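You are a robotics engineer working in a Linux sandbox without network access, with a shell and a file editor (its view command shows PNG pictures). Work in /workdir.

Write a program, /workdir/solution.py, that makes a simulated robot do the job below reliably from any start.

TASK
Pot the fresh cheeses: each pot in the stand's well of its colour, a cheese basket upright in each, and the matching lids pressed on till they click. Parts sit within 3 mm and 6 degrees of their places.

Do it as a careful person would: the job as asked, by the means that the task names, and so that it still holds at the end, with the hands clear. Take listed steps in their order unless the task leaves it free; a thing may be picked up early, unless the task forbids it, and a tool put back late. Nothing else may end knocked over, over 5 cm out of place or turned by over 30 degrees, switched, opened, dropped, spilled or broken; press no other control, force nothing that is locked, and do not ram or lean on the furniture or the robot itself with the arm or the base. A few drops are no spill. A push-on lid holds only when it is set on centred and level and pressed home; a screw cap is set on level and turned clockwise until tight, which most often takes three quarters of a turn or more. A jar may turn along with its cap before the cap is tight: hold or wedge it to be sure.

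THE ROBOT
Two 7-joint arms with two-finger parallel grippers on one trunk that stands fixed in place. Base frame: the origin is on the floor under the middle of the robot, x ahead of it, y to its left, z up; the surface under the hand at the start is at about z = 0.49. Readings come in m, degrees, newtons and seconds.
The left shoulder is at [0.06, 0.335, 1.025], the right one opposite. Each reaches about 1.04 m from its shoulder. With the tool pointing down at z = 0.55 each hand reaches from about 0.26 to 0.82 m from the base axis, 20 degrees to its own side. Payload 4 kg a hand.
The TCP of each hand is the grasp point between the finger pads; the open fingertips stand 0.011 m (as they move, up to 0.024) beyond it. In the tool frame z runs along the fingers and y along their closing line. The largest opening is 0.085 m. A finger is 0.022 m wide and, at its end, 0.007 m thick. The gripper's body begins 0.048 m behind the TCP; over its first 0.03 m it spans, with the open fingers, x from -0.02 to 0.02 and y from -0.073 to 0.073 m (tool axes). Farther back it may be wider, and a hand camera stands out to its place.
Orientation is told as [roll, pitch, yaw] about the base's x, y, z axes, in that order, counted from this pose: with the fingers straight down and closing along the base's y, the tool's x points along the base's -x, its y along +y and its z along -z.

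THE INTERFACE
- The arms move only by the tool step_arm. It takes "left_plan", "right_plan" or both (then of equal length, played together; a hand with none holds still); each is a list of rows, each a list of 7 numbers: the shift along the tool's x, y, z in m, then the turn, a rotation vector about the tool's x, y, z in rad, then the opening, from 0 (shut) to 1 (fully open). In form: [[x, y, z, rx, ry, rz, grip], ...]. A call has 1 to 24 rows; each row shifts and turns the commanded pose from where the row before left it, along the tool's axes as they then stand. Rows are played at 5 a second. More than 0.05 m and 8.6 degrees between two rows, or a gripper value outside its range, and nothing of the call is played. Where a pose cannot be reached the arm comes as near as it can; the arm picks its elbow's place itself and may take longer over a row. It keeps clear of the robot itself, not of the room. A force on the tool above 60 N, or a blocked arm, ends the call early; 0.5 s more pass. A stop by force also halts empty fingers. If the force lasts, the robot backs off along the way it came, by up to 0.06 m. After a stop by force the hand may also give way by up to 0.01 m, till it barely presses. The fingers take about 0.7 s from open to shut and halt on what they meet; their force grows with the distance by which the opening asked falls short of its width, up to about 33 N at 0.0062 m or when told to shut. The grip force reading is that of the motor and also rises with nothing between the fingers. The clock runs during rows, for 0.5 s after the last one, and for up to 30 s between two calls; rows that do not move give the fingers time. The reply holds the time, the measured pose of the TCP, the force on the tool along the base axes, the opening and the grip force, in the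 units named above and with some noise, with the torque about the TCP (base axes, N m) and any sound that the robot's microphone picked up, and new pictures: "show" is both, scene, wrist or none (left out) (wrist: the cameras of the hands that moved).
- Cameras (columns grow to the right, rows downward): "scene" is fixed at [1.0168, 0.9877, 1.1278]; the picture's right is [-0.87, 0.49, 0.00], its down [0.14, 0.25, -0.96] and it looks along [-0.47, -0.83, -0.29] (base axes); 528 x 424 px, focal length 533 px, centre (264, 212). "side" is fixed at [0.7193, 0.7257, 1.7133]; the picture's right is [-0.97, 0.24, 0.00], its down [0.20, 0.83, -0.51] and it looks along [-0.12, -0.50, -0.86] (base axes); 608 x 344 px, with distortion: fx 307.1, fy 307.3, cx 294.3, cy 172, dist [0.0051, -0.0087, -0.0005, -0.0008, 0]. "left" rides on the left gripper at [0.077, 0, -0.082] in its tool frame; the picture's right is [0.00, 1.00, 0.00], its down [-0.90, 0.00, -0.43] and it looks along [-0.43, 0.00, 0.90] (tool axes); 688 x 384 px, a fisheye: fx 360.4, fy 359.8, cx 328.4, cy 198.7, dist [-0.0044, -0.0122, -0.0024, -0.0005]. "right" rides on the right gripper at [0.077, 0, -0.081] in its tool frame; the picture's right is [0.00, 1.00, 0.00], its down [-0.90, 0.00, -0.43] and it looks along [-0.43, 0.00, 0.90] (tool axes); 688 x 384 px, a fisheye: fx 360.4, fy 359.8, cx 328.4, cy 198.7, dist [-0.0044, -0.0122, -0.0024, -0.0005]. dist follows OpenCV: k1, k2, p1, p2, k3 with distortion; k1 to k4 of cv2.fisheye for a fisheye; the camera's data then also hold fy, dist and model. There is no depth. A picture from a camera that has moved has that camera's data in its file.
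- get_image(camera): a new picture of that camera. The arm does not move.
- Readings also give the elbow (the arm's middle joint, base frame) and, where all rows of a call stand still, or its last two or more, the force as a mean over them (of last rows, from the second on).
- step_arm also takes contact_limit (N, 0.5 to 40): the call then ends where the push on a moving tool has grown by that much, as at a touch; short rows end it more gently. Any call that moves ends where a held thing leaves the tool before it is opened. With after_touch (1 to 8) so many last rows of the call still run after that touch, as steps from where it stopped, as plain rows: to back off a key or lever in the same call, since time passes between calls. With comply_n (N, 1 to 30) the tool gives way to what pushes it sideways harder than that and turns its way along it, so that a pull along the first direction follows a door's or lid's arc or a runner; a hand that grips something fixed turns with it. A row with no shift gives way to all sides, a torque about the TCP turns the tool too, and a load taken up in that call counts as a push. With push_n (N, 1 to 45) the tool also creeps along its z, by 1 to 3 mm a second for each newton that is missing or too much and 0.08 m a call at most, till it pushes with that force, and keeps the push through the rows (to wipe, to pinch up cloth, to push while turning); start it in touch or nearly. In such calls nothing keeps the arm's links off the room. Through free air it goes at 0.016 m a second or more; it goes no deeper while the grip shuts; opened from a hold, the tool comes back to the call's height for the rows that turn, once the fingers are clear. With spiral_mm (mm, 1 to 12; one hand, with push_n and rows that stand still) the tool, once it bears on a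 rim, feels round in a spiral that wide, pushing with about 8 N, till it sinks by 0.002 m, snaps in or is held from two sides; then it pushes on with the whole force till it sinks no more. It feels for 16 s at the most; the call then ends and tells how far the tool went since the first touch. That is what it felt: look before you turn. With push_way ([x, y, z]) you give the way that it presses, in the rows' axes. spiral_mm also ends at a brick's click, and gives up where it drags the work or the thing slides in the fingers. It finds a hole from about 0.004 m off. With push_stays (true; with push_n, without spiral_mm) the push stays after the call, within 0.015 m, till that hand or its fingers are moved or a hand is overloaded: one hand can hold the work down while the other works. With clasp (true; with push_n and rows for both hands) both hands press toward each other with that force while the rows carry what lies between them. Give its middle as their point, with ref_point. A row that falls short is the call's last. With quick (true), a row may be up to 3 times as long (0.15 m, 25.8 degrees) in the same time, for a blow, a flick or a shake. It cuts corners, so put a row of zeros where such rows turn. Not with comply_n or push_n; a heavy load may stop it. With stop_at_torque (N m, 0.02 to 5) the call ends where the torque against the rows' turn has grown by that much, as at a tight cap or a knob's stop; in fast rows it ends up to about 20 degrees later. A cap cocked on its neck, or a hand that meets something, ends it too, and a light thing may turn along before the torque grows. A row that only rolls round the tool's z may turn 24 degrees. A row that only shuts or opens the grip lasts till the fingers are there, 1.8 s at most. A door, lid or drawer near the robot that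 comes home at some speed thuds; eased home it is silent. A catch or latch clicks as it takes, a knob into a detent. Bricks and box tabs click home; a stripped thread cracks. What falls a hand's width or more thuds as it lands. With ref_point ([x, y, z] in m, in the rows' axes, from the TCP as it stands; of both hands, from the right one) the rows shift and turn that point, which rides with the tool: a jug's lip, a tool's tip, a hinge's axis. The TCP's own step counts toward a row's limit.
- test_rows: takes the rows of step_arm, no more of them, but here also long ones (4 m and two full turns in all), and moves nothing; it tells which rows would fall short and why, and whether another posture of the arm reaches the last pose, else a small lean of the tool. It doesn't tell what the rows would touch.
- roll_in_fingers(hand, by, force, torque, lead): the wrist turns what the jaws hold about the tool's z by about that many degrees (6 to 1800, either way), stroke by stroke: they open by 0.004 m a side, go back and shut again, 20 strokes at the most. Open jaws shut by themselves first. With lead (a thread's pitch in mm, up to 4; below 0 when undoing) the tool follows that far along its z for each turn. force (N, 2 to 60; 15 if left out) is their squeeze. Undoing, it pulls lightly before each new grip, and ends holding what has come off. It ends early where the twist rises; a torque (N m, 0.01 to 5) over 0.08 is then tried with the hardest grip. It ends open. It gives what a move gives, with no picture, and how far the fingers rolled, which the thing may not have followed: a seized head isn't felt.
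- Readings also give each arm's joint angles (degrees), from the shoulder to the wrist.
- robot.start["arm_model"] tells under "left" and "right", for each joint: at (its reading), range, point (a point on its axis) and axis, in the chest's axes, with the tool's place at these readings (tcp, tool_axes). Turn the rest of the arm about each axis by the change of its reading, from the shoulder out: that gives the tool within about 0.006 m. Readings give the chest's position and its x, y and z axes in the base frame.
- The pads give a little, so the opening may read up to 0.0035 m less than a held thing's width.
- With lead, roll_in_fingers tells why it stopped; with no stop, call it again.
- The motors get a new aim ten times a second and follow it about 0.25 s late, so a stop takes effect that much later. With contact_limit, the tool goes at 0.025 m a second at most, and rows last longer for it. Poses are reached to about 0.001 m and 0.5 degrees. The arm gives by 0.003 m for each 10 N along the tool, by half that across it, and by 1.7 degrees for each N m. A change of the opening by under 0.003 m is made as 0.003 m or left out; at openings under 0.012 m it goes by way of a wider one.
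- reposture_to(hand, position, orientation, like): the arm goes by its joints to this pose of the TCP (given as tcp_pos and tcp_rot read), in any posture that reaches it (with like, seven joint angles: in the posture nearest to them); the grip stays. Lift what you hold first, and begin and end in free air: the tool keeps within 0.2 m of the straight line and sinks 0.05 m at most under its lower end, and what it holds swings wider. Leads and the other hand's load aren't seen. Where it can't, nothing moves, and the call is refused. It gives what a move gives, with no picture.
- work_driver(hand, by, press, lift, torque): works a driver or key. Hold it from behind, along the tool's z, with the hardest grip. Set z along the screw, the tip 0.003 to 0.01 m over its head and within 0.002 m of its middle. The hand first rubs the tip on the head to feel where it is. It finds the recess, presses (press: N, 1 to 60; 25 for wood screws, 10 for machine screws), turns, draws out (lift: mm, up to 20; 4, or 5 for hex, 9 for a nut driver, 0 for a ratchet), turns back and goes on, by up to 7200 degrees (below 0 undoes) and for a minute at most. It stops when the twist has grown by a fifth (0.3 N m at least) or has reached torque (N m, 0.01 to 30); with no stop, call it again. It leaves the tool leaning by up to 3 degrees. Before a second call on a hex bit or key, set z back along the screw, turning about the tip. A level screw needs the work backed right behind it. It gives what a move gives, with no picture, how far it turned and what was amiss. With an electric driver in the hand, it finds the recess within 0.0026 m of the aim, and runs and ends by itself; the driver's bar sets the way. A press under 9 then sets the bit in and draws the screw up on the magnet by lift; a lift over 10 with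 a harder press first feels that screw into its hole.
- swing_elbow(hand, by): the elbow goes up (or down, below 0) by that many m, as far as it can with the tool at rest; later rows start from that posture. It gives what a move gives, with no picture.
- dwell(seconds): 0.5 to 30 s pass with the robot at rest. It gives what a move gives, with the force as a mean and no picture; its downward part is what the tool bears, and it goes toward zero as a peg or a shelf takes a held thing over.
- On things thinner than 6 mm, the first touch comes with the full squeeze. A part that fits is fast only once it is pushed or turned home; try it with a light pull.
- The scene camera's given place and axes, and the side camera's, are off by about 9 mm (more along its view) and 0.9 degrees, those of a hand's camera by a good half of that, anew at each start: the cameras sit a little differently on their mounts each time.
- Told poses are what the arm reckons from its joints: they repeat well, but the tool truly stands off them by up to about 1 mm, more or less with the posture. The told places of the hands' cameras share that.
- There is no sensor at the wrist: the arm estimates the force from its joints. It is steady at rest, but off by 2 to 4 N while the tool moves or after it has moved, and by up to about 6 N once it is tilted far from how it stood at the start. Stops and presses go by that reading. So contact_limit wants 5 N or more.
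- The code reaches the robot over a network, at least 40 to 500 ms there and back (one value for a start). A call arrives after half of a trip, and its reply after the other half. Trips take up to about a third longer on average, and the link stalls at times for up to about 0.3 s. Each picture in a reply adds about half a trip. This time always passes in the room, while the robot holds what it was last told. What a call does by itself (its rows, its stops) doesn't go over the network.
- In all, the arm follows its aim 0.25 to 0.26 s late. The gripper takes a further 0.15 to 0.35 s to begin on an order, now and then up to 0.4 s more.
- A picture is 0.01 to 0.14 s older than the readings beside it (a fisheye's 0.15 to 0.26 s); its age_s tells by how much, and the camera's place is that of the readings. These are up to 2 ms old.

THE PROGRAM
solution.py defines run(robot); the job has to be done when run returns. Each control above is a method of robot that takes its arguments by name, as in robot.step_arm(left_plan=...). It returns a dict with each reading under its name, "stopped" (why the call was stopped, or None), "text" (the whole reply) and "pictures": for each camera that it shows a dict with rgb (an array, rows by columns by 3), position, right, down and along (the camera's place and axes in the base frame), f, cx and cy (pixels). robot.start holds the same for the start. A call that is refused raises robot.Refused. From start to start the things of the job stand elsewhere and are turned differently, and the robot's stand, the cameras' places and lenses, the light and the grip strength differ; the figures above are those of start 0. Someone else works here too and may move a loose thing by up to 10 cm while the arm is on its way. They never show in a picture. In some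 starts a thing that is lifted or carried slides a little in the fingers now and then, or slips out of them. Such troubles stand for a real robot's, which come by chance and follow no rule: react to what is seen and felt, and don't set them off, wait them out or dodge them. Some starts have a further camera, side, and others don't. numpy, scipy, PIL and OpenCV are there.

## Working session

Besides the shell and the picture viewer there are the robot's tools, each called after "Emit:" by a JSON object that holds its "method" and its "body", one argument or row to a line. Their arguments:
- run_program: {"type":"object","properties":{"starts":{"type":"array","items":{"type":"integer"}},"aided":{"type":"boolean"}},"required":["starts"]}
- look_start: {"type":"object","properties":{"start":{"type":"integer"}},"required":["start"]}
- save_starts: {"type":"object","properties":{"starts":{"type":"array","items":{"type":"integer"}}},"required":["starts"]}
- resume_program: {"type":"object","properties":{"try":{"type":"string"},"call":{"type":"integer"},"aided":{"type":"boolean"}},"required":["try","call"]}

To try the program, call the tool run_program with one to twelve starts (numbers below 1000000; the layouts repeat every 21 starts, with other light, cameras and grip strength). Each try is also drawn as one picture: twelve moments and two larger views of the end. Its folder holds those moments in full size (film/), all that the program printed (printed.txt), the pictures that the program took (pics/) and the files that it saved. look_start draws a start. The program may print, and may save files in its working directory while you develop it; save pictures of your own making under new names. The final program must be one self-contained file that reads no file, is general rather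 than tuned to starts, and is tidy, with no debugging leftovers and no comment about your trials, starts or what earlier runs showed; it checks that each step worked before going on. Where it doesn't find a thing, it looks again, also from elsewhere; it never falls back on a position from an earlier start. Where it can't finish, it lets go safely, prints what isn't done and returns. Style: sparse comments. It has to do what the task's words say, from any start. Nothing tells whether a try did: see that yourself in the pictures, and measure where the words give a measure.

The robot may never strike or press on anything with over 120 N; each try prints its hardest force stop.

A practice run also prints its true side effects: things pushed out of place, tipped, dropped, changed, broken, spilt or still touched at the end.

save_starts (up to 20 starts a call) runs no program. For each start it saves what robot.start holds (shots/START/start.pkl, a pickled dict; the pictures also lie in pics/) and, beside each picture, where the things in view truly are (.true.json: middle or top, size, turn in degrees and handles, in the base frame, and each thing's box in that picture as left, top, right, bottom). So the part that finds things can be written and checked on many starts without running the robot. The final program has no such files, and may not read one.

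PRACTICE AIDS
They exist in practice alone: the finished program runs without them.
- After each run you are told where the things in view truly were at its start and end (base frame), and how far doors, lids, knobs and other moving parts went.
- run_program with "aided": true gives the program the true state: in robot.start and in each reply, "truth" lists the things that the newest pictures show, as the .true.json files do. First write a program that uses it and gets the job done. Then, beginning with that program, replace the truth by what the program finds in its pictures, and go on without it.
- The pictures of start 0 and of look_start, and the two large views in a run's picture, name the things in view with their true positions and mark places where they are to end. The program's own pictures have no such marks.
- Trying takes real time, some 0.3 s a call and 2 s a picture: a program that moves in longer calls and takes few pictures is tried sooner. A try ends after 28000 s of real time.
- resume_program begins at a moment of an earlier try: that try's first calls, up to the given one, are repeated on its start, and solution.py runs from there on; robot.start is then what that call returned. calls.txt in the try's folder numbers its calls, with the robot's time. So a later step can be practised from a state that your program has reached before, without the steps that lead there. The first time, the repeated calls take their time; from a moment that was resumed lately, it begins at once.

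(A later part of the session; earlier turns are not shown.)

```bash
cd /workdir; cat src/a_head.py src/b_view.py
```

```text
"""Pot the fresh cheeses: pots into their wells, a basket into each, the lids pressed on."""
import collections
import contextlib
import itertools

import cv2
import numpy as np
from scipy.spatial.transform import Rotation

UP = np.array([0.0, 0.0, 1.0])
DOWN = np.diag([-1.0, 1.0, -1.0])
OPENING = 0.085
LENS = np.array([0.077, 0.0, -0.082])
GAZE = np.array([-0.43, 0.0, 0.903])
COLOURS = ("blue", "red", "yellow", "green")


def unit(v):
    return v / (np.linalg.norm(v, axis=-1, keepdims=True) + 1e-12)


def turn(v):
    return Rotation.from_rotvec(v).as_matrix()


def rotvec(R):
    return Rotation.from_matrix(R).as_rotvec()


def angle(a, b):
    return np.degrees(np.arccos(np.clip(np.sum(unit(a) * unit(b), axis=-1), -1, 1)))


def swing(a, b):
    """Rotation vector of the shortest turn from direction a to b."""
    return unit(np.cross(a, b) + [1e-9, 0, 0]) * np.radians(angle(a, b))


def heading(degrees):
    return np.array([np.cos(np.radians(degrees)), np.sin(np.radians(degrees)), 0.0])


def attitude(lean, twist):
    return turn(lean) @ turn(twist * UP) @ DOWN


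def lean_twist(R):
    lean = swing(-UP, R[:, 2])
    flat = turn(-lean) @ R @ DOWN
    return lean, np.arctan2(flat[1, 0], flat[0, 0])


def ramp(x, zero, one):
    return np.clip((x - zero) / (one - zero), 0, 1)


def fingertip(width):
    """How far the fingertips stand beyond the TCP at this opening."""
    return 0.011 + 0.0571 * (np.sqrt(1 - (width / 0.1142 - 0.103) ** 2) - 0.767)


def finger_boxes(width):
    """Corners of the pads, knuckles and links of both fingers, in the tool frame."""
    tip, y = fingertip(width), width / 2
    boxes = [((-0.011, 0.011), (y, y + 0.008), (tip - 0.038, tip)),
             ((-0.014, 0.014), (y, y + 0.017), (tip - 0.05, tip - 0.03)),
             ((-0.02, 0.02), (y - 0.004, y + 0.032), (-0.09, tip - 0.04))]
    return [np.array(list(itertools.product(*box))) * [1, side, 1] for box in boxes for side in (1, -1)]


class View:
    """A hand camera's picture, sorted into colours, with the pose that it was taken from."""

    def __init__(self, picture, arm):
        self.arm, self.tool = arm, arm.pose()
        self.lens = {key: picture[key] for key in ("f", "fy", "cx", "cy", "dist")}
        self.told = np.array(picture["position"]), np.stack([picture[k] for k in ("right", "down", "along")], 1)
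        self.rgb = np.asarray(picture["rgb"])
        self.width = arm.read("grip_width")
        self.settle()
        self.sort()

    def settle(self):
        place, axes = self.told
        self.place, self.axes = place + axes @ self.arm.mount[:3], axes @ turn(self.arm.mount[3:])
        self.free = self.unhidden()

    def project(self, points):
        x, lens = (points - self.place) @ self.axes, self.lens
        r = np.hypot(x[..., 0], x[..., 1]) + 1e-12
        t = np.minimum(np.arctan2(r, x[..., 2]), 1.3)
        t = t * np.polyval([*lens["dist"][::-1], 1], t * t) / r
        return np.stack([lens["f"] * t * x[..., 0] + lens["cx"], lens["fy"] * t * x[..., 1] + lens["cy"]], -1)

    def rays(self, pixels):
        lens = self.lens
        x = (np.asarray(pixels) - [lens["cx"], lens["cy"]]) / [lens["f"], lens["fy"]]
        t = r = np.linalg.norm(x, axis=-1, keepdims=True)
        for _ in range(5):
            t = r / np.polyval([*lens["dist"][::-1], 1], np.minimum(t * t, 1.7))
        return np.concatenate([unit(x) * np.sin(t), np.cos(t)], -1) @ self.axes.T

    def sample(self, layer, pixels):
        return cv2.remap(layer, pixels.astype(np.float32), None, cv2.INTER_LINEAR)

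    def unhidden(self):
        """Where the picture shows the room: not the fingers, and not the fisheye's dark corners."""
        mask = np.zeros(self.rgb.shape[:2], np.uint8)
        cv2.circle(mask, (round(self.lens["cx"]), round(self.lens["cy"])), round(self.lens["f"] * 0.98), 255, -1)
        p, R = self.tool
        for box in finger_boxes(self.width):
            self.cover(mask, p + np.linspace(box[:, None], box[None], 5).reshape(-1, 3) @ R.T)
        return cv2.erode(mask, np.ones((7, 7), np.uint8), borderValue=0)

    def sort(self):
        soft = cv2.GaussianBlur(self.rgb, (0, 0), 0.8).astype(np.float32) / 255
        top = soft.max(2)
        slate = (self.free > 0) & (top > 0.14) & (top < 0.52) & (soft.min(2) > 0.65 * top)
        if slate.mean() > 0.08:
            self.arm.grey = np.median(soft[slate], 0)
        gain = np.float32([0.97, 1.0, 1.05]) * self.arm.grey[1] / self.arm.grey
        hue, sat, val = cv2.split(cv2.cvtColor(soft * gain, cv2.COLOR_RGB2HSV))
        hue, light = (hue + 60) % 360 - 60, val / self.arm.grey[1]
        lit, bright, clipped = ramp(val, 0.08, 0.16), ramp(light, 1.4, 1.8), ramp(top, 0.93, 0.99)
        layers = {"red": ramp(hue, -35, -25) * ramp(hue - 8 * sat, 19, 13) * ramp(sat, 0.27, 0.4) * lit,
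                  "yellow": ramp(hue, 34, 38) * ramp(hue, 68, 60) * ramp(sat - 0.13 * clipped, 0.27, 0.4) * ramp(light, 0.9, 1.3),
                  "green": ramp(hue - 14 * bright, 46, 58) * ramp(hue, 175, 160) * ramp(sat + 0.08 * ramp(hue, 70, 95), 0.2, 0.3) * lit,
                  "blue": ramp(hue, 190, 200) * ramp(hue, 245, 230) * ramp(sat, 0.25, 0.4) * lit,
                  "white": ramp(sat, 0.27, 0.15) * bright,
                  "board": ramp(sat, 0.35, 0.25) * (1 - bright),
                  "wood": ramp(hue, 15, 22) * ramp(hue - 20 * clipped, 42, 36) * ramp(sat, 0.14, 0.22) * ramp(sat, 0.75, 0.65)}
        self.layers = {name: np.uint8(255 * layer) for name, layer in layers.items()}

    def cover(self, mask, points, margin=0):
        """Blank out the convex outline of these points."""
        outline = cv2.convexHull(np.int32(self.project(points)))
        cv2.fillConvexPoly(mask, outline, 0)
        cv2.polylines(mask, [outline], True, 0, 2 * margin + 1)

    def hide(self, thing):
        self.cover(self.free, thing.hull(), 6)

    def facing(self, point, limit=58):
        return angle(point - self.place, self.axes[:, 2]) < limit
```

```bash
cd /workdir; cat src/c_shape.py
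```

```text
class Shape:
    """A solid of revolution, given by its outline (radius, height) in mm, with its middle as the origin."""

    def __init__(self, outline, mouth=(0, 0), legible=0.0):
        outline = np.array(outline, float) / 1000
        self.radius, self.height = outline.max(0)
        self.outline = outline - [0, self.height / 2]
        self.mouth, self.legible = np.array(mouth) / 1000 - [0, self.height / 2], legible
        self.normals = unit(np.diff(outline, axis=0)[:, ::-1] * [1, -1])
        self.solid = np.zeros((400, 200), np.uint8)
        cv2.fillPoly(self.solid, [np.int32(np.round(self.outline * 5000 + [0, 200]))], 1)

    def contains(self, points):
        r = np.minimum(np.hypot(points[..., 0], points[..., 1]) * 5000 + 0.5, 199)
        return self.solid[np.clip(points[..., 2] * 5000 + 200.5, 0, 399).astype(int), r.astype(int)] > 0

    def contour(self, eye):
        """Points of the silhouette and of the mouth seen from the eye, the way out at each, and which are the mouth's."""
        (r, h), (nr, nh) = self.outline.T, self.normals.T
        bearing, off = np.arctan2(eye[1], eye[0]), np.hypot(eye[0], eye[1])
        phi = np.linspace(0, 2 * np.pi, 48, endpoint=False)
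        rest = nh * (eye[2] - h[:-1]) - nr * r[:-1]
        facing = nr[:, None] * off * np.cos(phi) + rest[:, None] > 0
        corner, at = np.nonzero(facing[:-1] != facing[1:])
        spots = [np.column_stack([self.outline[corner + 1], phi[at], self.normals[corner] + self.normals[corner + 1],
                                  np.ones(len(at))])]
        for i in np.nonzero(np.abs(rest) < np.abs(nr) * off)[0]:
            count = round(np.linalg.norm(self.outline[i + 1] - self.outline[i]) / 0.003)
            limb = np.arccos(-rest[i] / (nr[i] * off))
            spots += [[[*self.outline[i] + (self.outline[i + 1] - self.outline[i]) * (k + 0.5) / count, side, *self.normals[i], 0]]
                      for k in range(count) for side in (limb, -limb)]
        outer = sum(map(len, spots))
        if np.linalg.norm(eye) < self.legible and eye[2] > self.height / 2 + 0.17 * off:
            spots.append([[*self.mouth, a, -1, 0, 1] for a in phi])
        r, h, phi, nr, nh, rim = np.concatenate(spots).T[..., None]
        radial = np.hstack([np.cos(phi + bearing), np.sin(phi + bearing), 0 * phi])
        points, normal, circular = r * radial + h * UP, nr * radial + nh * UP, np.cross(UP, radial)
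        ray = unit(points - eye)
        out = unit(np.cross(np.where(rim > 0, circular, np.cross(normal, circular)), ray))
        out *= np.sign(np.sum(out * normal, 1, keepdims=True))
        beside = (points + 0.0005 * out)[:, None] + ray[:, None] * np.linspace(-0.07, 0.07, 71)[:, None]
        mouth = np.arange(len(points)) >= outer
        keep = ~self.contains(beside).any(1) | mouth
        if self is SHAPES["pot"] and eye[2] > self.height / 2 + 0.05 * off:
            # The pot's glaze is too thin at its lip to give an edge.
            top = points + ray * (self.height / 2 - points[:, 2:]) / ray[:, 2:]
            keep &= mouth | (np.hypot(top[:, 0], top[:, 1]) > self.mouth[0] + 0.0055)
        return points[keep], out[keep], mouth[keep]


SHAPES = {
    "pot": Shape([(0, 0), (24, 0), (26.1, 2), (26.1, 39), (29, 41), (29, 42.5), (26.2, 44), (26.2, 49), (25.2, 50), (0, 50)],
                 mouth=(22.2, 48.6), legible=1.0),
    "basket": Shape([(0, 0), (18.3, 0), (22.1, 6), (22.1, 58), (0, 58)], mouth=(20.2, 58), legible=0.17),
    "lid": Shape([(0, 0), (29.6, 0), (29.6, 21), (27.8, 23), (0, 23)], mouth=(23.3, 23), legible=0.14),
    "well": Shape([(30, 0), (34.7, 0), (34.7, 13), (33.7, 14), (28.7, 14), (26.7, 11), (26.7, 0), (30, 0)]),
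}
SPOKES = np.array([heading(a) for a in range(0, 360, 20)])
RESTING = np.diag([0.02, 0.02, 0, 0, 0, 0.4])
LEVEL = np.diag([0.02, 0.02, 0.02, 0, 0, 0.4])
FREE = np.diag([0.02, 0.02, 0.01, 0.25, 0.25, 0.25])
PATCH = np.dstack([*np.mgrid[-60:61, -60:61] * 0.0005, np.zeros((121, 121))])
RADII = np.linalg.norm(PATCH, axis=2)


def band(inner, outer):
    return (RADII >= inner) & (RADII < outer)


def groove(face):
    """The depth of the darkest thin ring as wide as a cheese near the middle of this picture of an end."""
    white = face.min(2)
    dips = cv2.morphologyEx(white, cv2.MORPH_BLACKHAT, cv2.getStructuringElement(cv2.MORPH_ELLIPSE, (7, 7)))
    dips = np.minimum(dips / (np.median(white[band(0, 0.012)]) + 1), 0.3)
    ring = band(0.0189, 0.0201)[14:-14, 14:-14]
    return cv2.matchTemplate(np.float32(dips), np.float32(ring / ring.sum()), cv2.TM_CCORR).max()


class Thing:
    def __init__(self, kind, colour, centre, axis=UP):
        self.kind, self.colour, self.shape = kind, colour, SHAPES[kind]
        self.centre, self.axis, self.settled = np.array(centre, float), np.array(axis, float), False

    def __str__(self):
        return self.kind if self.kind == "basket" else f"{self.colour} {self.kind}"

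    def copy(self):
        return Thing(self.kind, self.colour, self.centre, self.axis)

    def point(self, height):
        return self.centre + self.axis * (height - self.shape.height / 2)

    def apart(self, other):
        """How far the foot or the top is from the other's."""
        return max(np.linalg.norm(self.point(h) - other.point(h)) for h in (0, max(self.shape.height, 0.045)))

    def distance(self, points):
        """Signed distance from the cylinder that encloses the thing."""
        offset = points - self.centre
        along = offset @ self.axis
        across = np.sqrt(np.maximum(np.sum(offset * offset, -1) - along ** 2, 0)) - self.shape.radius
        along = np.abs(along) - self.shape.height / 2
        return np.hypot(np.maximum(across, 0), np.maximum(along, 0)) + np.minimum(np.maximum(across, along), 0)

    def hull(self):
        """Points on the thing's surface that span it."""
        r, h = self.shape.outline[1:-1].T[..., None, None]
        return self.centre + (r * SPOKES + h * UP).reshape(-1, 3) @ turn(swing(UP, self.axis)).T

    def lay(self):
        """Give the axis the slope that it has when the thing lies on its side."""
        self.axis = unit(unit(self.axis * [1, 1, 0]) + 0.074 * (self.kind == "pot") * UP)
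        return self

    def reverse(self):
        """Turn the thing end for end."""
        self.axis = -self.axis
        return self.lay() if abs(self.axis[2]) < 0.1 else self

    def rest_on(self, height):
        self.centre[2] += height - self.hull()[:, 2].min()
        return self

    def moved(self, p, R):
        """The thing, given in the frame (p, R), in the frame around it."""
        return Thing(self.kind, self.colour, p + R @ self.centre, R @ self.axis)

    def seen_from(self, p, R):
        return self.moved(-p @ R, R.T)

    def contour(self, view, others=()):
        """The part of the silhouette that is neither hidden in this view nor before its own colour."""
        frame = turn(swing(UP, self.axis))
        points, out, mouth = self.shape.contour((view.place - self.centre) @ frame)
        points, out = self.centre + points @ frame.T, out @ frame.T
        shown = view.sample(view.free, view.project(points[None]))[0] == 255
        sight, front, alike = unit(view.place - self.centre), np.full(len(points), -np.inf), np.zeros(len(points), bool)
        for other in others:
            offset = other.centre - self.centre
            if other is not self and np.linalg.norm(np.cross(offset, sight)) < 0.075:
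                reach = np.linspace(-0.04, 0.04, 21) + offset @ sight
                path = (points + 0.001 * out)[:, None] + unit(view.place - points)[:, None] * reach[:, None]
                hit = other.shape.contains((path - other.centre) @ turn(swing(UP, other.axis)))
                nearest = np.where(hit, reach, -np.inf).max(1)
                front, alike = np.maximum(front, nearest), np.where(nearest > front, other.colour == self.colour, alike)
        shown &= (front < -0.003) & (mouth | ~alike)
        return points[shown], out[shown], mouth[shown]

    def edges(self, view, reach, others=()):
        """For each point of the silhouette: how far out the picture has its edge, and how surely."""
        points, out, mouth = self.contour(view, others)
        if len(points) < 8:
            return points[:0], out[:0], np.zeros(0), np.zeros(0)
        step = 0.6 * np.linalg.norm(view.place - self.centre) / view.lens["f"]
        count = int(reach / step) + 3
        offsets = np.arange(-count - 7, count + 8) * step
        middle, ahead = view.project(np.stack([points, points + out * 0.001]))
        pixels = middle[:, None] + (ahead - middle)[:, None] * offsets[:, None] / 0.001
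        rgb = view.sample(view.rgb, pixels).astype(np.float32)
        member = view.sample(view.layers[self.colour], pixels).astype(np.float32) / 255
        change = (rgb[:, 8:-6] + rgb[:, 9:-5] - rgb[:, 6:-8] - rgb[:, 5:-9]) / 2
        # Inside the silhouette a lid shows a thin line, a pot or a basket a step down into its mouth.
        rise, fall = (rgb[:, 7:-7] - rgb[:, 4:-10]).sum(2), (rgb[:, 7:-7] - rgb[:, 10:-4]).sum(2)
        inner = (np.abs(rise + fall) - np.abs(rise - fall)) / 2 if self.kind == "lid" else -change.sum(2) / 1.7
        slope = np.where(mouth[:, None], np.maximum(inner, 0), np.linalg.norm(change, axis=2))
        near = cv2.blur(member, (5, 1))
        inside, outside = np.maximum(near[:, 3:-11], 0.8 * mouth[:, None]), near[:, 11:-3] * ~mouth[:, None]
        clear = cv2.erode(view.sample(view.free, pixels), np.ones((1, 7), np.uint8))[:, 7:-7] == 255
        merit = slope / (slope + 25) * (0.1 + 0.9 * inside) * (1 - 0.9 * outside) * clear
        merit[:, 1:-1] *= (slope[:, 1:-1] >= slope[:, :-2]) & (slope[:, 1:-1] >= slope[:, 2:])
        best = 1 + np.argmax((merit / (1 + (offsets[7:-7] / reach) ** 2))[:, 1:-1], 1)
        rows = np.arange(len(points))
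        before, peak, after = (slope[rows, best + k] for k in (-1, 0, 1))
        fine = np.clip((after - before) / (2 * (2 * peak - before - after) + 1e-6), -0.5, 0.5)
        return points, out, offsets[7 + best] + fine * step, merit[rows, best]

    def match(self, views, others=(), slack=0.0):
        """How well the views bear this pose out, from 0 to 1, and on how many points of the silhouette."""
        scores = [np.zeros(0)]
        for view in views:
            if view.facing(self.centre):
                tolerance = 0.0006 + slack + 0.002 * np.linalg.norm(self.centre - view.place)
                _, _, gap, merit = self.edges(view, 0.002 + slack, others)
                scores.append(np.minimum(merit / 0.5, 1) * np.exp(-(gap / tolerance) ** 2))
        scores = np.concatenate(scores)
        return scores.sum() / (len(scores) + 3), len(scores)

    def ends(self, views):
        """For each view that shows an end: the view, its slant (above zero for the top) and that end's pixels, square on."""
        plane = PATCH @ turn(swing(UP, self.axis)).T
        for view in views:
            slant = unit(view.place - self.centre) @ self.axis
            if view.facing(self.centre) and abs(slant) > 0.25:
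                pixels = view.project(self.point(self.shape.height * (slant > 0)) + plane)
                if view.sample(view.free, pixels)[band(0, self.shape.radius)].mean() > 200:
                    yield view, slant, pixels

    def way_up(self, views):
        """What the ends in view tell: above zero if the thing is this way round, below zero if the other way."""
        votes = 0
        for view, slant, pixels in self.ends(views):
            face, distance = view.sample(view.rgb, pixels).astype(np.float32), np.linalg.norm(view.place - self.centre)
            if self.kind == "lid":
                # A lid's hollow side is dark within its skirt.
                inner, outer = (np.median(face[band(r - 0.0005, r + 0.0005)].sum(1)) + 1 for r in (0.016, 0.028))
                votes += slant * np.clip(inner / outer - 0.65, -0.2, 0.2) / distance
            elif self.kind == "basket" and abs(slant) > 0.6:
                # A basket's top has a dark groove between wall and cheese, which may fade from afar.
                excess = groove(face) - np.interp(distance, (0.2, 0.33), (0.055, 0.02))
                votes += slant * excess * (excess > 0 or distance < 0.27)
            elif self.kind == "pot" and abs(slant) > 0.75:
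                # A pot is coloured outside only.
                votes += slant * (0.65 - view.sample(view.layers[self.colour], pixels)[band(0, 0.02)].mean() / 255)
        return votes

    def hollow(self, views):
        """Whether a supposed basket or lid is only the rim of an empty pot or well."""
        votes = 0
        for view, slant, pixels in self.ends(views):
            if self.kind == "basket" and abs(self.axis[2]) > 0.8:
                inner, outer = (view.sample(view.rgb, pixels)[band(r - 0.0005, r + 0.0005)].sum(1) + 1 for r in (0.012, 0.021))
                votes += abs(slant) * (0.7 - np.percentile(inner, 15) / np.percentile(np.append(inner, outer), 90))
            elif self.kind == "lid" and slant > 0:
                middle = view.project(self.centre + 0.009 * SPOKES[None])
                votes += slant * (0.6 - view.sample(view.layers[self.colour], middle).mean() / 255)
        return votes > 0 or self.way_up(views) < 0


def fit(groups, views, reaches, freedom, others=(), arms=()):
    """Move rigid groups of things, and the camera mounts of the arms, till the silhouettes lie on the edges."""
    size = 6 * (len(groups) + len(arms))
    slack = np.repeat([0.004, 0.008], 3)
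    total = np.concatenate([np.zeros(6 * len(groups)), *(arm.mount / slack for arm in arms)])
    for reach in reaches:
        pivots = [np.mean([thing.centre for thing in group], 0) for group in groups]
        lines, gaps, weights = [np.zeros((0, size))], [np.zeros(0)], [np.zeros(0)]
        for view, (i, group) in itertools.product(views, enumerate(groups)):
            for thing in group:
                if not view.facing(thing.centre):
                    continue
                points, out, gap, merit = thing.edges(view, reach, others)
                line = np.zeros((len(gap), size))
                line[:, 6 * i:6 * i + 6] = np.hstack([out, np.cross(points - pivots[i], out)]) @ freedom
                if view.arm in arms:
                    at = 6 * (len(groups) + arms.index(view.arm))
                    line[:, at:at + 6] = -np.hstack([out @ view.axes, np.cross(points - view.place, out) @ view.axes]) * slack
                noise = 0.0003 + 0.003 * np.linalg.norm(thing.centre - view.place) + 0.2 * reach
                lines.append(line), gaps.append(gap), weights.append(merit ** 2 / noise ** 2)
        lines, gaps, weights = map(np.concatenate, (lines, gaps, weights))
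        step = np.zeros(size)
        for scale in (1.0, 0.5, 0.3, 0.3):
            weighted = lines.T * weights / (1 + ((gaps - lines @ step) / (scale * reach)) ** 2) ** 2
            step = np.linalg.solve(weighted @ lines + np.eye(size), weighted @ gaps - total)
        total += step
        for group, pivot, move in zip(groups, pivots, step.reshape(-1, 6) @ freedom.T):
            for thing in group:
                thing.centre = pivot + move[:3] + turn(move[3:]) @ (thing.centre - pivot)
                thing.axis = turn(move[3:]) @ thing.axis
        for arm, mount in zip(arms, total.reshape(-1, 6)[len(groups):]):
            arm.mount = mount * slack
        for view in views if arms else ():
            view.settle()
```

```bash
cd /workdir; cat src/d_scene.py
```

```text
CELL = 0.004
GRID = np.stack(np.meshgrid(np.arange(0.2, 1.05, CELL), np.arange(-0.5, 0.85, CELL), indexing="ij"), -1)
COARSE = (0.014, 0.01, 0.006, 0.004, 0.003, 0.002)
FINE = (0.005, 0.003, 0.002, 0.0015)
SLACK = 0.001
BOARD = STAND = 0.014
KINDS = ("pot", "basket", "lid")
SEAT = {"pot": 0.0, "basket": 0.004, "lid": 0.043}


def from_above(views, names, height):
    """Colour layers of the views laid onto a level plane, and the weight with which each cell is seen."""
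    points = np.dstack([GRID, np.full(GRID.shape[:2], height)])
    sums, seen = np.zeros((len(names), *GRID.shape[:2]), np.float32), np.zeros(GRID.shape[:2], np.float32)
    for view in views:
        pixels = view.project(points)
        weight = view.sample(view.free, pixels) / 255 * np.maximum(unit(view.place - points)[..., 2], 0) ** 4
        sums += [view.sample(view.layers[name], pixels) / 255 * weight for name in names]
        seen += weight
    return sums / (seen + 0.01), seen


def find_wells(views, heights):
    """Four rings, one of each colour, on the corners of the stand's rectangle."""
    radius = np.hypot(*np.mgrid[-12:13, -12:13]) * CELL
    ring, outside = np.abs(radius - 0.031) < 0.004, np.abs(radius - 0.043) < 0.004
    kernel = np.float32(ring / ring.sum() - outside / outside.sum())
    best = 2.0, None
    for height in heights:
        peaks = []
        for layer in from_above(views, COLOURS, height)[0]:
            score = cv2.filter2D(np.float32(layer), -1, kernel)
            cells = np.argwhere((score == cv2.dilate(score, np.ones((9, 9)))) & (score > 0.3))
            peaks.append(sorted(((score[i, j], *GRID[i, j]) for i, j in cells), reverse=True)[:4])
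        for choice in map(np.array, itertools.product(*peaks)):
            spans = sorted(np.linalg.norm(a - b) for a, b in itertools.combinations(choice[:, 1:], 2))
            score = choice[:, 0].sum() - 20 * np.abs(spans - np.repeat([0.092, 0.096, 0.133], 2)).max()
            if score > best[0]:
                best = score, [Thing("well", c, [x, y, height - 0.003]) for c, (_, x, y) in zip(COLOURS, choice)]
    return best[1]


def seat(kind, well):
    """A thing of this kind where it belongs at this well."""
    return Thing(kind, "white" if kind == "basket" else well.colour, well.point(SEAT[kind] + SHAPES[kind].height / 2))


class Scene:
    """What is known of the work top: the stand with what sits in it, and the loose parts."""

    def __init__(self, wells):
        self.wells, self.seated, self.loose, self.carried = wells, [], [], []
        self.ground = self.room = None
        self.examined = []

    @property
    def board(self):
        return np.mean([well.point(0)[2] for well in self.wells]) - STAND

    @property
    def table(self):
        return self.board - BOARD

    @property
    def levels(self):
        return np.array([self.table, self.board, self.board + STAND])

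    def everything(self):
        return self.wells + self.seated + self.loose

    def stand_frame(self):
        centres = np.array([well.centre for well in self.wells])
        side = unit(min(centres[1:] - centres[0], key=np.linalg.norm) * [1, 1, 0])
        return centres.mean(0) * [1, 1, 0] + self.board * UP, np.stack([side, np.cross(UP, side), UP], 1)

    def square_up(self):
        """Put the wells exactly on the corners of the stand's rectangle."""
        middle, frame = self.stand_frame()
        corners = np.array([(well.centre - middle) @ frame for well in self.wells])
        for well, corner in zip(self.wells, corners):
            well.centre = middle + frame @ (np.sign(corner) * [0.046, 0.048, STAND + well.shape.height / 2])

    def missing(self, colour):
        """The kinds of part of this colour that are not all accounted for."""
        known = collections.Counter(thing.kind for thing in self.seated + self.loose + self.carried if thing.colour == colour)
        return ["basket"] * (known["basket"] < 4) if colour == "white" else [k for k in ("pot", "lid") if not known[k]]

    def complete(self):
        return not any(map(self.missing, (*COLOURS, "white")))

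    def blobs(self, view, colour):
        """Places under patches of this colour that no known thing explains, the most telling first."""
        mask = np.uint8((view.layers[colour] > 127) & (view.free > 0))
        for thing in self.everything():
            if view.facing(thing.centre, 70):
                view.cover(mask, thing.hull(), 2)
        if colour == "white":
            middle, frame = self.stand_frame()
            outline = [[*np.clip(0.115 * heading(a)[:2], -0.096, 0.096), z] for a in range(0, 360, 10) for z in (0, STAND)]
            view.cover(mask, middle + np.array(outline) @ frame.T, 2)
        _, _, stats, _ = cv2.connectedComponentsWithStats(cv2.morphologyEx(mask, cv2.MORPH_OPEN, np.ones((3, 3))))
        for left, top, width, height, area in stats[1:]:
            ray = view.rays([left + width / 2, top + height / 2])
            reach = (self.board + 0.018 - view.place[2]) / min(ray[2], -0.1)
            spot, scale = view.place + reach * ray, reach / view.lens["f"]
            inside = (spot[:2] > GRID[0, 0]).all() and (spot[:2] < GRID[-1, -1]).all()
            if inside and ray[2] < -0.6 and area * scale ** 2 > 0.0003 and 0.035 < max(width, height) * scale < 0.11:
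                yield abs(np.sqrt(width * height) * scale - 0.06) + 0.05 * ray[2], spot

    def implausible(self, guess, views):
        """A penalty for a pose in mid-air, and a larger one for a pose inside the stand or another thing."""
        lowest, (middle, _) = guess.hull()[:, 2].min(), self.stand_frame()
        seats = [seat(guess.kind, well).centre - guess.centre for well in self.wells if self.stack(well) or guess.kind == "pot"]
        sunk = any(np.hypot(x, y) < 0.025 and z > 0.004 for x, y, z in seats)
        twin = any(other.kind == guess.kind and np.linalg.norm(other.centre - guess.centre) < 0.02 for other in self.everything())
        if sunk or twin or not -0.02 < lowest - self.board < 0.09:
            return 1.0
        if np.linalg.norm((guess.centre - middle)[:2]) < 0.09:
            return 0.1 * (guess.axis[2] < -0.5) + (lowest < self.board + STAND - 0.004 or guess.hollow(views))
        return 0.05 * (guess.axis[2] < -0.5) + 0.15 * ramp(np.abs(lowest - self.levels).min(), 0.002, 0.005)

    def identify(self, colour, spots, views, enough):
        """Add the missing part of this colour that stands or lies on one of these spots, if the views bear one out."""
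        others, kinds = self.everything(), self.missing(colour)
        probe = Thing(kinds[0], colour, np.mean(spots, 0) + 0.025 * UP)
        views = [view for view in views if view.facing(probe.centre)]
        best = sorted(views, key=lambda v: -len(probe.contour(v)[0]) / np.linalg.norm(v.place - probe.centre) ** 2)[:5]
        axes = [UP, -UP, *SPOKES[::2], *(unit(UP + 0.4 * heading(a)) for a in range(0, 360, 90))]
        guesses = [Thing(kind, colour, spot, axis).rest_on(spot[2]) for kind in kinds for spot in spots for axis in axes]
        guesses += [seat(kind, well) for kind in kinds for well in self.ready(kind, colour) if len(spots) > 1]

        def merit(guess):
            score, count = guess.match(best, others)
            return score * min(count / 60, 1) - self.implausible(guess, best)

        def ranked(candidates, reaches):
            for guess in candidates:
                fit([[guess]], best, reaches, FREE, others)
            return sorted(candidates, key=merit, reverse=True)

        winner = ranked(ranked(guesses, COARSE[:3])[:5 + len(spots)], COARSE[3:] + FINE)[0]
        winner = ranked([winner, winner.copy().reverse()], COARSE[2:3] + FINE)[0]
        note('try', colour, len(spots), probe.centre, winner, winner.centre, winner.axis, merit(winner), winner.match(best, others))
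        if merit(winner) > enough:
            self.admit(winner, views)

    def admit(self, thing, views):
        for well in self.ready(thing.kind, thing.colour):
            part = seat(thing.kind, well)
            if np.linalg.norm(part.centre - thing.centre) < 0.008 and self.sits_right(part, views, 0.55):
                return self.seated.append(part)
        self.settle(thing, views)
        self.loose.append(thing)

    def detect(self, views):
        """Look in the views for the parts that are not known."""
        for colour in (*COLOURS, "white"):
            tried = []
            while self.missing(colour) and len(tried) < 13:
                spots = [blob for view in views for blob in self.blobs(view, colour)
                         if all(np.linalg.norm(blob[1] - old) > 0.015 for old in tried)]
                if not spots:
                    break
                tried.append(min(spots, key=lambda blob: blob[0])[1])
                self.identify(colour, [tried[-1] - 0.023 * UP], views, 0.35)

    def search_stand(self, views):
        """Look for missing parts in, between and on top of what the stand holds."""
        middle, frame = self.stand_frame()
        views = [view for view in views if view.facing(middle, 20)]
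        heights = (STAND + 0.005, 0.055) if self.seated else (STAND + 0.005,)
        spots = [middle + frame @ spot for spot in itertools.product((-0.047, 0, 0.047), (-0.047, 0, 0.047), heights)]
        for colour in (*COLOURS, "white"):
            if self.missing(colour) and len(views) > 1:
                self.identify(colour, spots, views, 0.58)

    def backwards(self, thing, views, others):
        """Whether the thing is the other way round: by its ends where they show, else by its silhouette."""
        votes = thing.way_up(views)
        if votes or thing.kind == "lid" or abs(thing.axis[2]) > 0.5:
            return votes < 0
        rival = thing.copy().reverse()
        fit([[rival]], views, COARSE[2:3] + FINE, RESTING, others)
        return rival.match(views, others, SLACK)[0] > thing.match(views, others, SLACK)[0] + 0.07

    def settle(self, thing, views):
        """Refine a thing's pose; if it nearly stands or lies on a level surface, make it do so exactly."""
        others = [other for other in self.everything() if other is not thing]
        fit([[thing]], views, FINE, FREE, others)
        if self.backwards(thing, views, others):
            note('FLIP', thing, thing.axis.round(1))
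            fit([[thing.reverse()]], views, COARSE[2:3] + FINE, FREE, others)
        upright = Thing(thing.kind, thing.colour, thing.centre, UP * np.sign(thing.axis[2]))
        ideal = min(upright, thing.copy().lay(), key=lambda pose: angle(pose.axis, thing.axis))
        ideal.rest_on(min(self.levels, key=lambda level: abs(level - ideal.hull()[:, 2].min())))
        thing.settled = angle(ideal.axis, thing.axis) < 8 and abs(ideal.centre[2] - thing.centre[2]) < 0.004
        if thing.settled:
            thing.centre, thing.axis = ideal.centre, ideal.axis
            fit([[thing]], views, FINE, RESTING, others)

    def confirm(self, thing, view):
        """Whether the thing is still about where it was; if so, its pose is refreshed."""
        others, options = [other for other in self.everything() if other is not thing], []
        for reaches in (FINE[1:], COARSE[1:3] + FINE):
            guess = thing.copy()
            fit([[guess]], [view], reaches, RESTING, others)
            options.append((*guess.match([view], others, SLACK), guess))
        score, count, guess = max(options, key=lambda option: option[0])
        note('confirm', thing, guess.centre - thing.centre, score, count)
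        if score < 0.3 + 20 * guess.apart(thing) or count < 20 or guess.apart(thing) > 0.009:
            return False
        thing.centre, thing.axis = guess.centre, guess.axis
        if self.backwards(thing, [view], others):
            note('REVERSE', thing)
            thing.reverse()
            return False
        return True

    def sits_right(self, part, views, enough=0.35):
        """Whether the views show the part at its seat rather than beside it, raised or askew."""
        others, guess, free = [other for other in self.everything() if other is not part], part.copy(), part.copy()
        fit([[guess]], views, FINE[1:], RESTING, others)
        fit([[free]], views, COARSE[2:], FREE, others)
        (score, count), rival = guess.match(views, others, SLACK), free.match(views, others, SLACK)[0]
        note('seated', part, guess.centre - part.centre, score, count, 'free', free.centre - part.centre, angle(free.axis, UP), rival)
        if count < 15:
            return True
        askew = free.apart(part) > 0.005 and rival > score + 0.15
        return score > enough and guess.apart(part) < 0.003 and not askew and not part.hollow(views)

    def stand_match(self, parts, views):
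        scores, counts = np.array([part.match(views, parts + self.loose, SLACK) for part in parts]).T
        return scores @ counts / max(counts.sum(), 1), counts.sum()

    def follow_stand(self, views):
        """Whether the stand is about where it was; if so, its pose is refreshed."""
        parts = [part.copy() for part in self.wells + self.seated]
        fit([parts], views, FINE, RESTING, parts + self.loose)
        score, count = self.stand_match(parts, views)
        note('stand', parts[0].centre - self.wells[0].centre, score, count)
        if count < 40 or score < 0.45:
            return False
        for part, fitted in zip(self.wells + self.seated, parts):
            part.centre = fitted.centre
        return True

    def regain_stand(self, views):
        """Find the stand after it has been moved, and take along what sits in it."""
        rings = find_wells(views, [self.wells[0].point(0.01)[2]])
        if rings is None:
            return False
        old, new = (np.array([well.centre for well in wells]) for wells in (self.wells, rings))
        a, b = ((centres - centres.mean(0)) @ [1, 1j, 0] for centres in (old, new))
        R, shift = turn(np.angle(np.vdot(a, b)) * UP), (new - old).mean(0) * [1, 1, 0]
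        parts = self.wells + self.seated
        for part in parts:
            part.centre = old.mean(0) + shift + R @ (part.centre - old.mean(0))
        fit([parts], views, COARSE, RESTING, self.everything())
        return self.follow_stand(views)

    def stack(self, well):
        """What sits in this well, from the bottom up."""
        return [part for part in self.seated if np.linalg.norm((part.centre - well.centre)[:2]) < 0.01]

    def ready(self, kind, colour="white"):
        """The wells that can take a thing of this kind and colour now."""
        return [well for well in self.wells if len(self.stack(well)) == KINDS.index(kind) and colour in ("white", well.colour)]

    def update(self, views):
        """Forget what the views no longer show in its place, and find it anew."""
        if not self.follow_stand(views):
            self.regain_stand(views)
        for thing in list(self.loose):
            near = [view for view in views if view.facing(thing.centre, 35)]
            score, count = thing.match(near, self.everything(), SLACK)
            note('update', thing, score, count) if count else 0
            if count > 40 and score < 0.4:
                self.loose.remove(thing)
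            elif count > 120:
                self.settle(thing, near)
        self.detect(views)
        self.search_stand(views)
        tops = [stack[-1] for stack in map(self.stack, self.wells) if stack]
        amiss = [top for top in tops if not self.sits_right(top, [view for view in views if view.facing(top.centre, 45)])]
        if amiss:
            self.seated = [part for part in self.seated if part not in amiss]
            self.detect(views)
            self.search_stand(views)

    def surprises(self, view, place):
        """Whether the view shows something new close to this place."""
        spots = [spot for colour in (*COLOURS, "white") for _, spot in self.blobs(view, colour)
                 if np.linalg.norm((spot - place)[:2]) < 0.11 and all(np.linalg.norm(spot - old) > 0.025 for old in self.examined)]
        self.examined += spots
        return bool(spots)

    def chart(self, views):
        """Map the board's outline, the clutter beside it and the level places where things can be set down."""
        (dark,), seen = from_above(views, ["board"], self.board)
        _, labels, stats, _ = cv2.connectedComponentsWithStats(np.uint8(dark > 0.5))
        cells = np.argwhere(labels == 1 + np.argmax(stats[1:, cv2.CC_STAT_AREA]))
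        board = np.zeros(seen.shape, np.uint8)
        cv2.fillConvexPoly(board, np.int32(np.round(cv2.boxPoints(cv2.minAreaRect(np.int32(cells[:, ::-1]))))), 1)
        bare, seen = np.zeros(seen.shape), np.zeros(seen.shape, bool)
        points = np.dstack([GRID, np.full(seen.shape, self.table + 0.02)])
        for view in views:
            mask, pixels = view.free.copy(), view.project(points)
            for thing in self.loose:
                if view.facing(thing.centre, 70):
                    view.cover(mask, thing.hull(), 4)
            shown = (view.sample(mask, pixels) == 255) & (unit(view.place - points)[..., 2] > 0.7)
            bare = np.maximum(bare, shown * sum(view.sample(view.layers[name], pixels) / 255 for name in ("wood", "board")))
            seen |= shown
        clutter = cv2.morphologyEx(np.uint8(seen & (bare < 0.3) & (board == 0)), cv2.MORPH_OPEN, np.ones((5, 5)))
        self.ground = cv2.dilate(np.float32(BOARD * board + 0.035 * clutter), np.ones((3, 3)))
        beside = (bare > 0.5) & (board == 0) & (cv2.distanceTransform(1 - board, cv2.DIST_L2, 3) * CELL < 0.2)
        self.room = sum(cv2.distanceTransform(np.uint8(level), cv2.DIST_L2, 3) for level in (board, beside)) * CELL

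    def clearance(self, points, skip=()):
        """The gaps from these points down to the work top and across to the nearest thing."""
        cells = np.clip(np.round((points[:, :2] - GRID[0, 0]) / CELL).astype(int), 0, np.array(GRID.shape[:2]) - 1)
        middle, frame = self.stand_frame()
        over_stand = np.abs((points - middle) @ frame[:, :2]).max(1) < 0.098
        ground = self.table + np.maximum(self.ground[tuple(cells.T)], (BOARD + STAND) * over_stand)
        low = points[points[:, 2] < self.board + 0.1]
        gaps = [thing.distance(low).min(initial=1) for thing in self.everything() if thing not in skip]
        return (points[:, 2] - ground).min(), min(gaps)

    def spots(self, skip):
        """Free level places with their cost, as points on the surface."""
        points = np.dstack([GRID, self.table + self.ground])[::5, ::5][self.room[::5, ::5] > 0.055]
        middle, frame = self.stand_frame()
        gap = np.min([np.abs((points - middle) @ frame[:, :2]).max(1) - 0.095]
                     + [thing.distance(points) for thing in self.loose if thing is not skip], axis=0)
        cost = ramp(gap, 0.11, 0.06) + 0.3 * (points[:, 2] < self.board - 0.005)
        return points[gap > 0.06], cost[gap > 0.06]
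```

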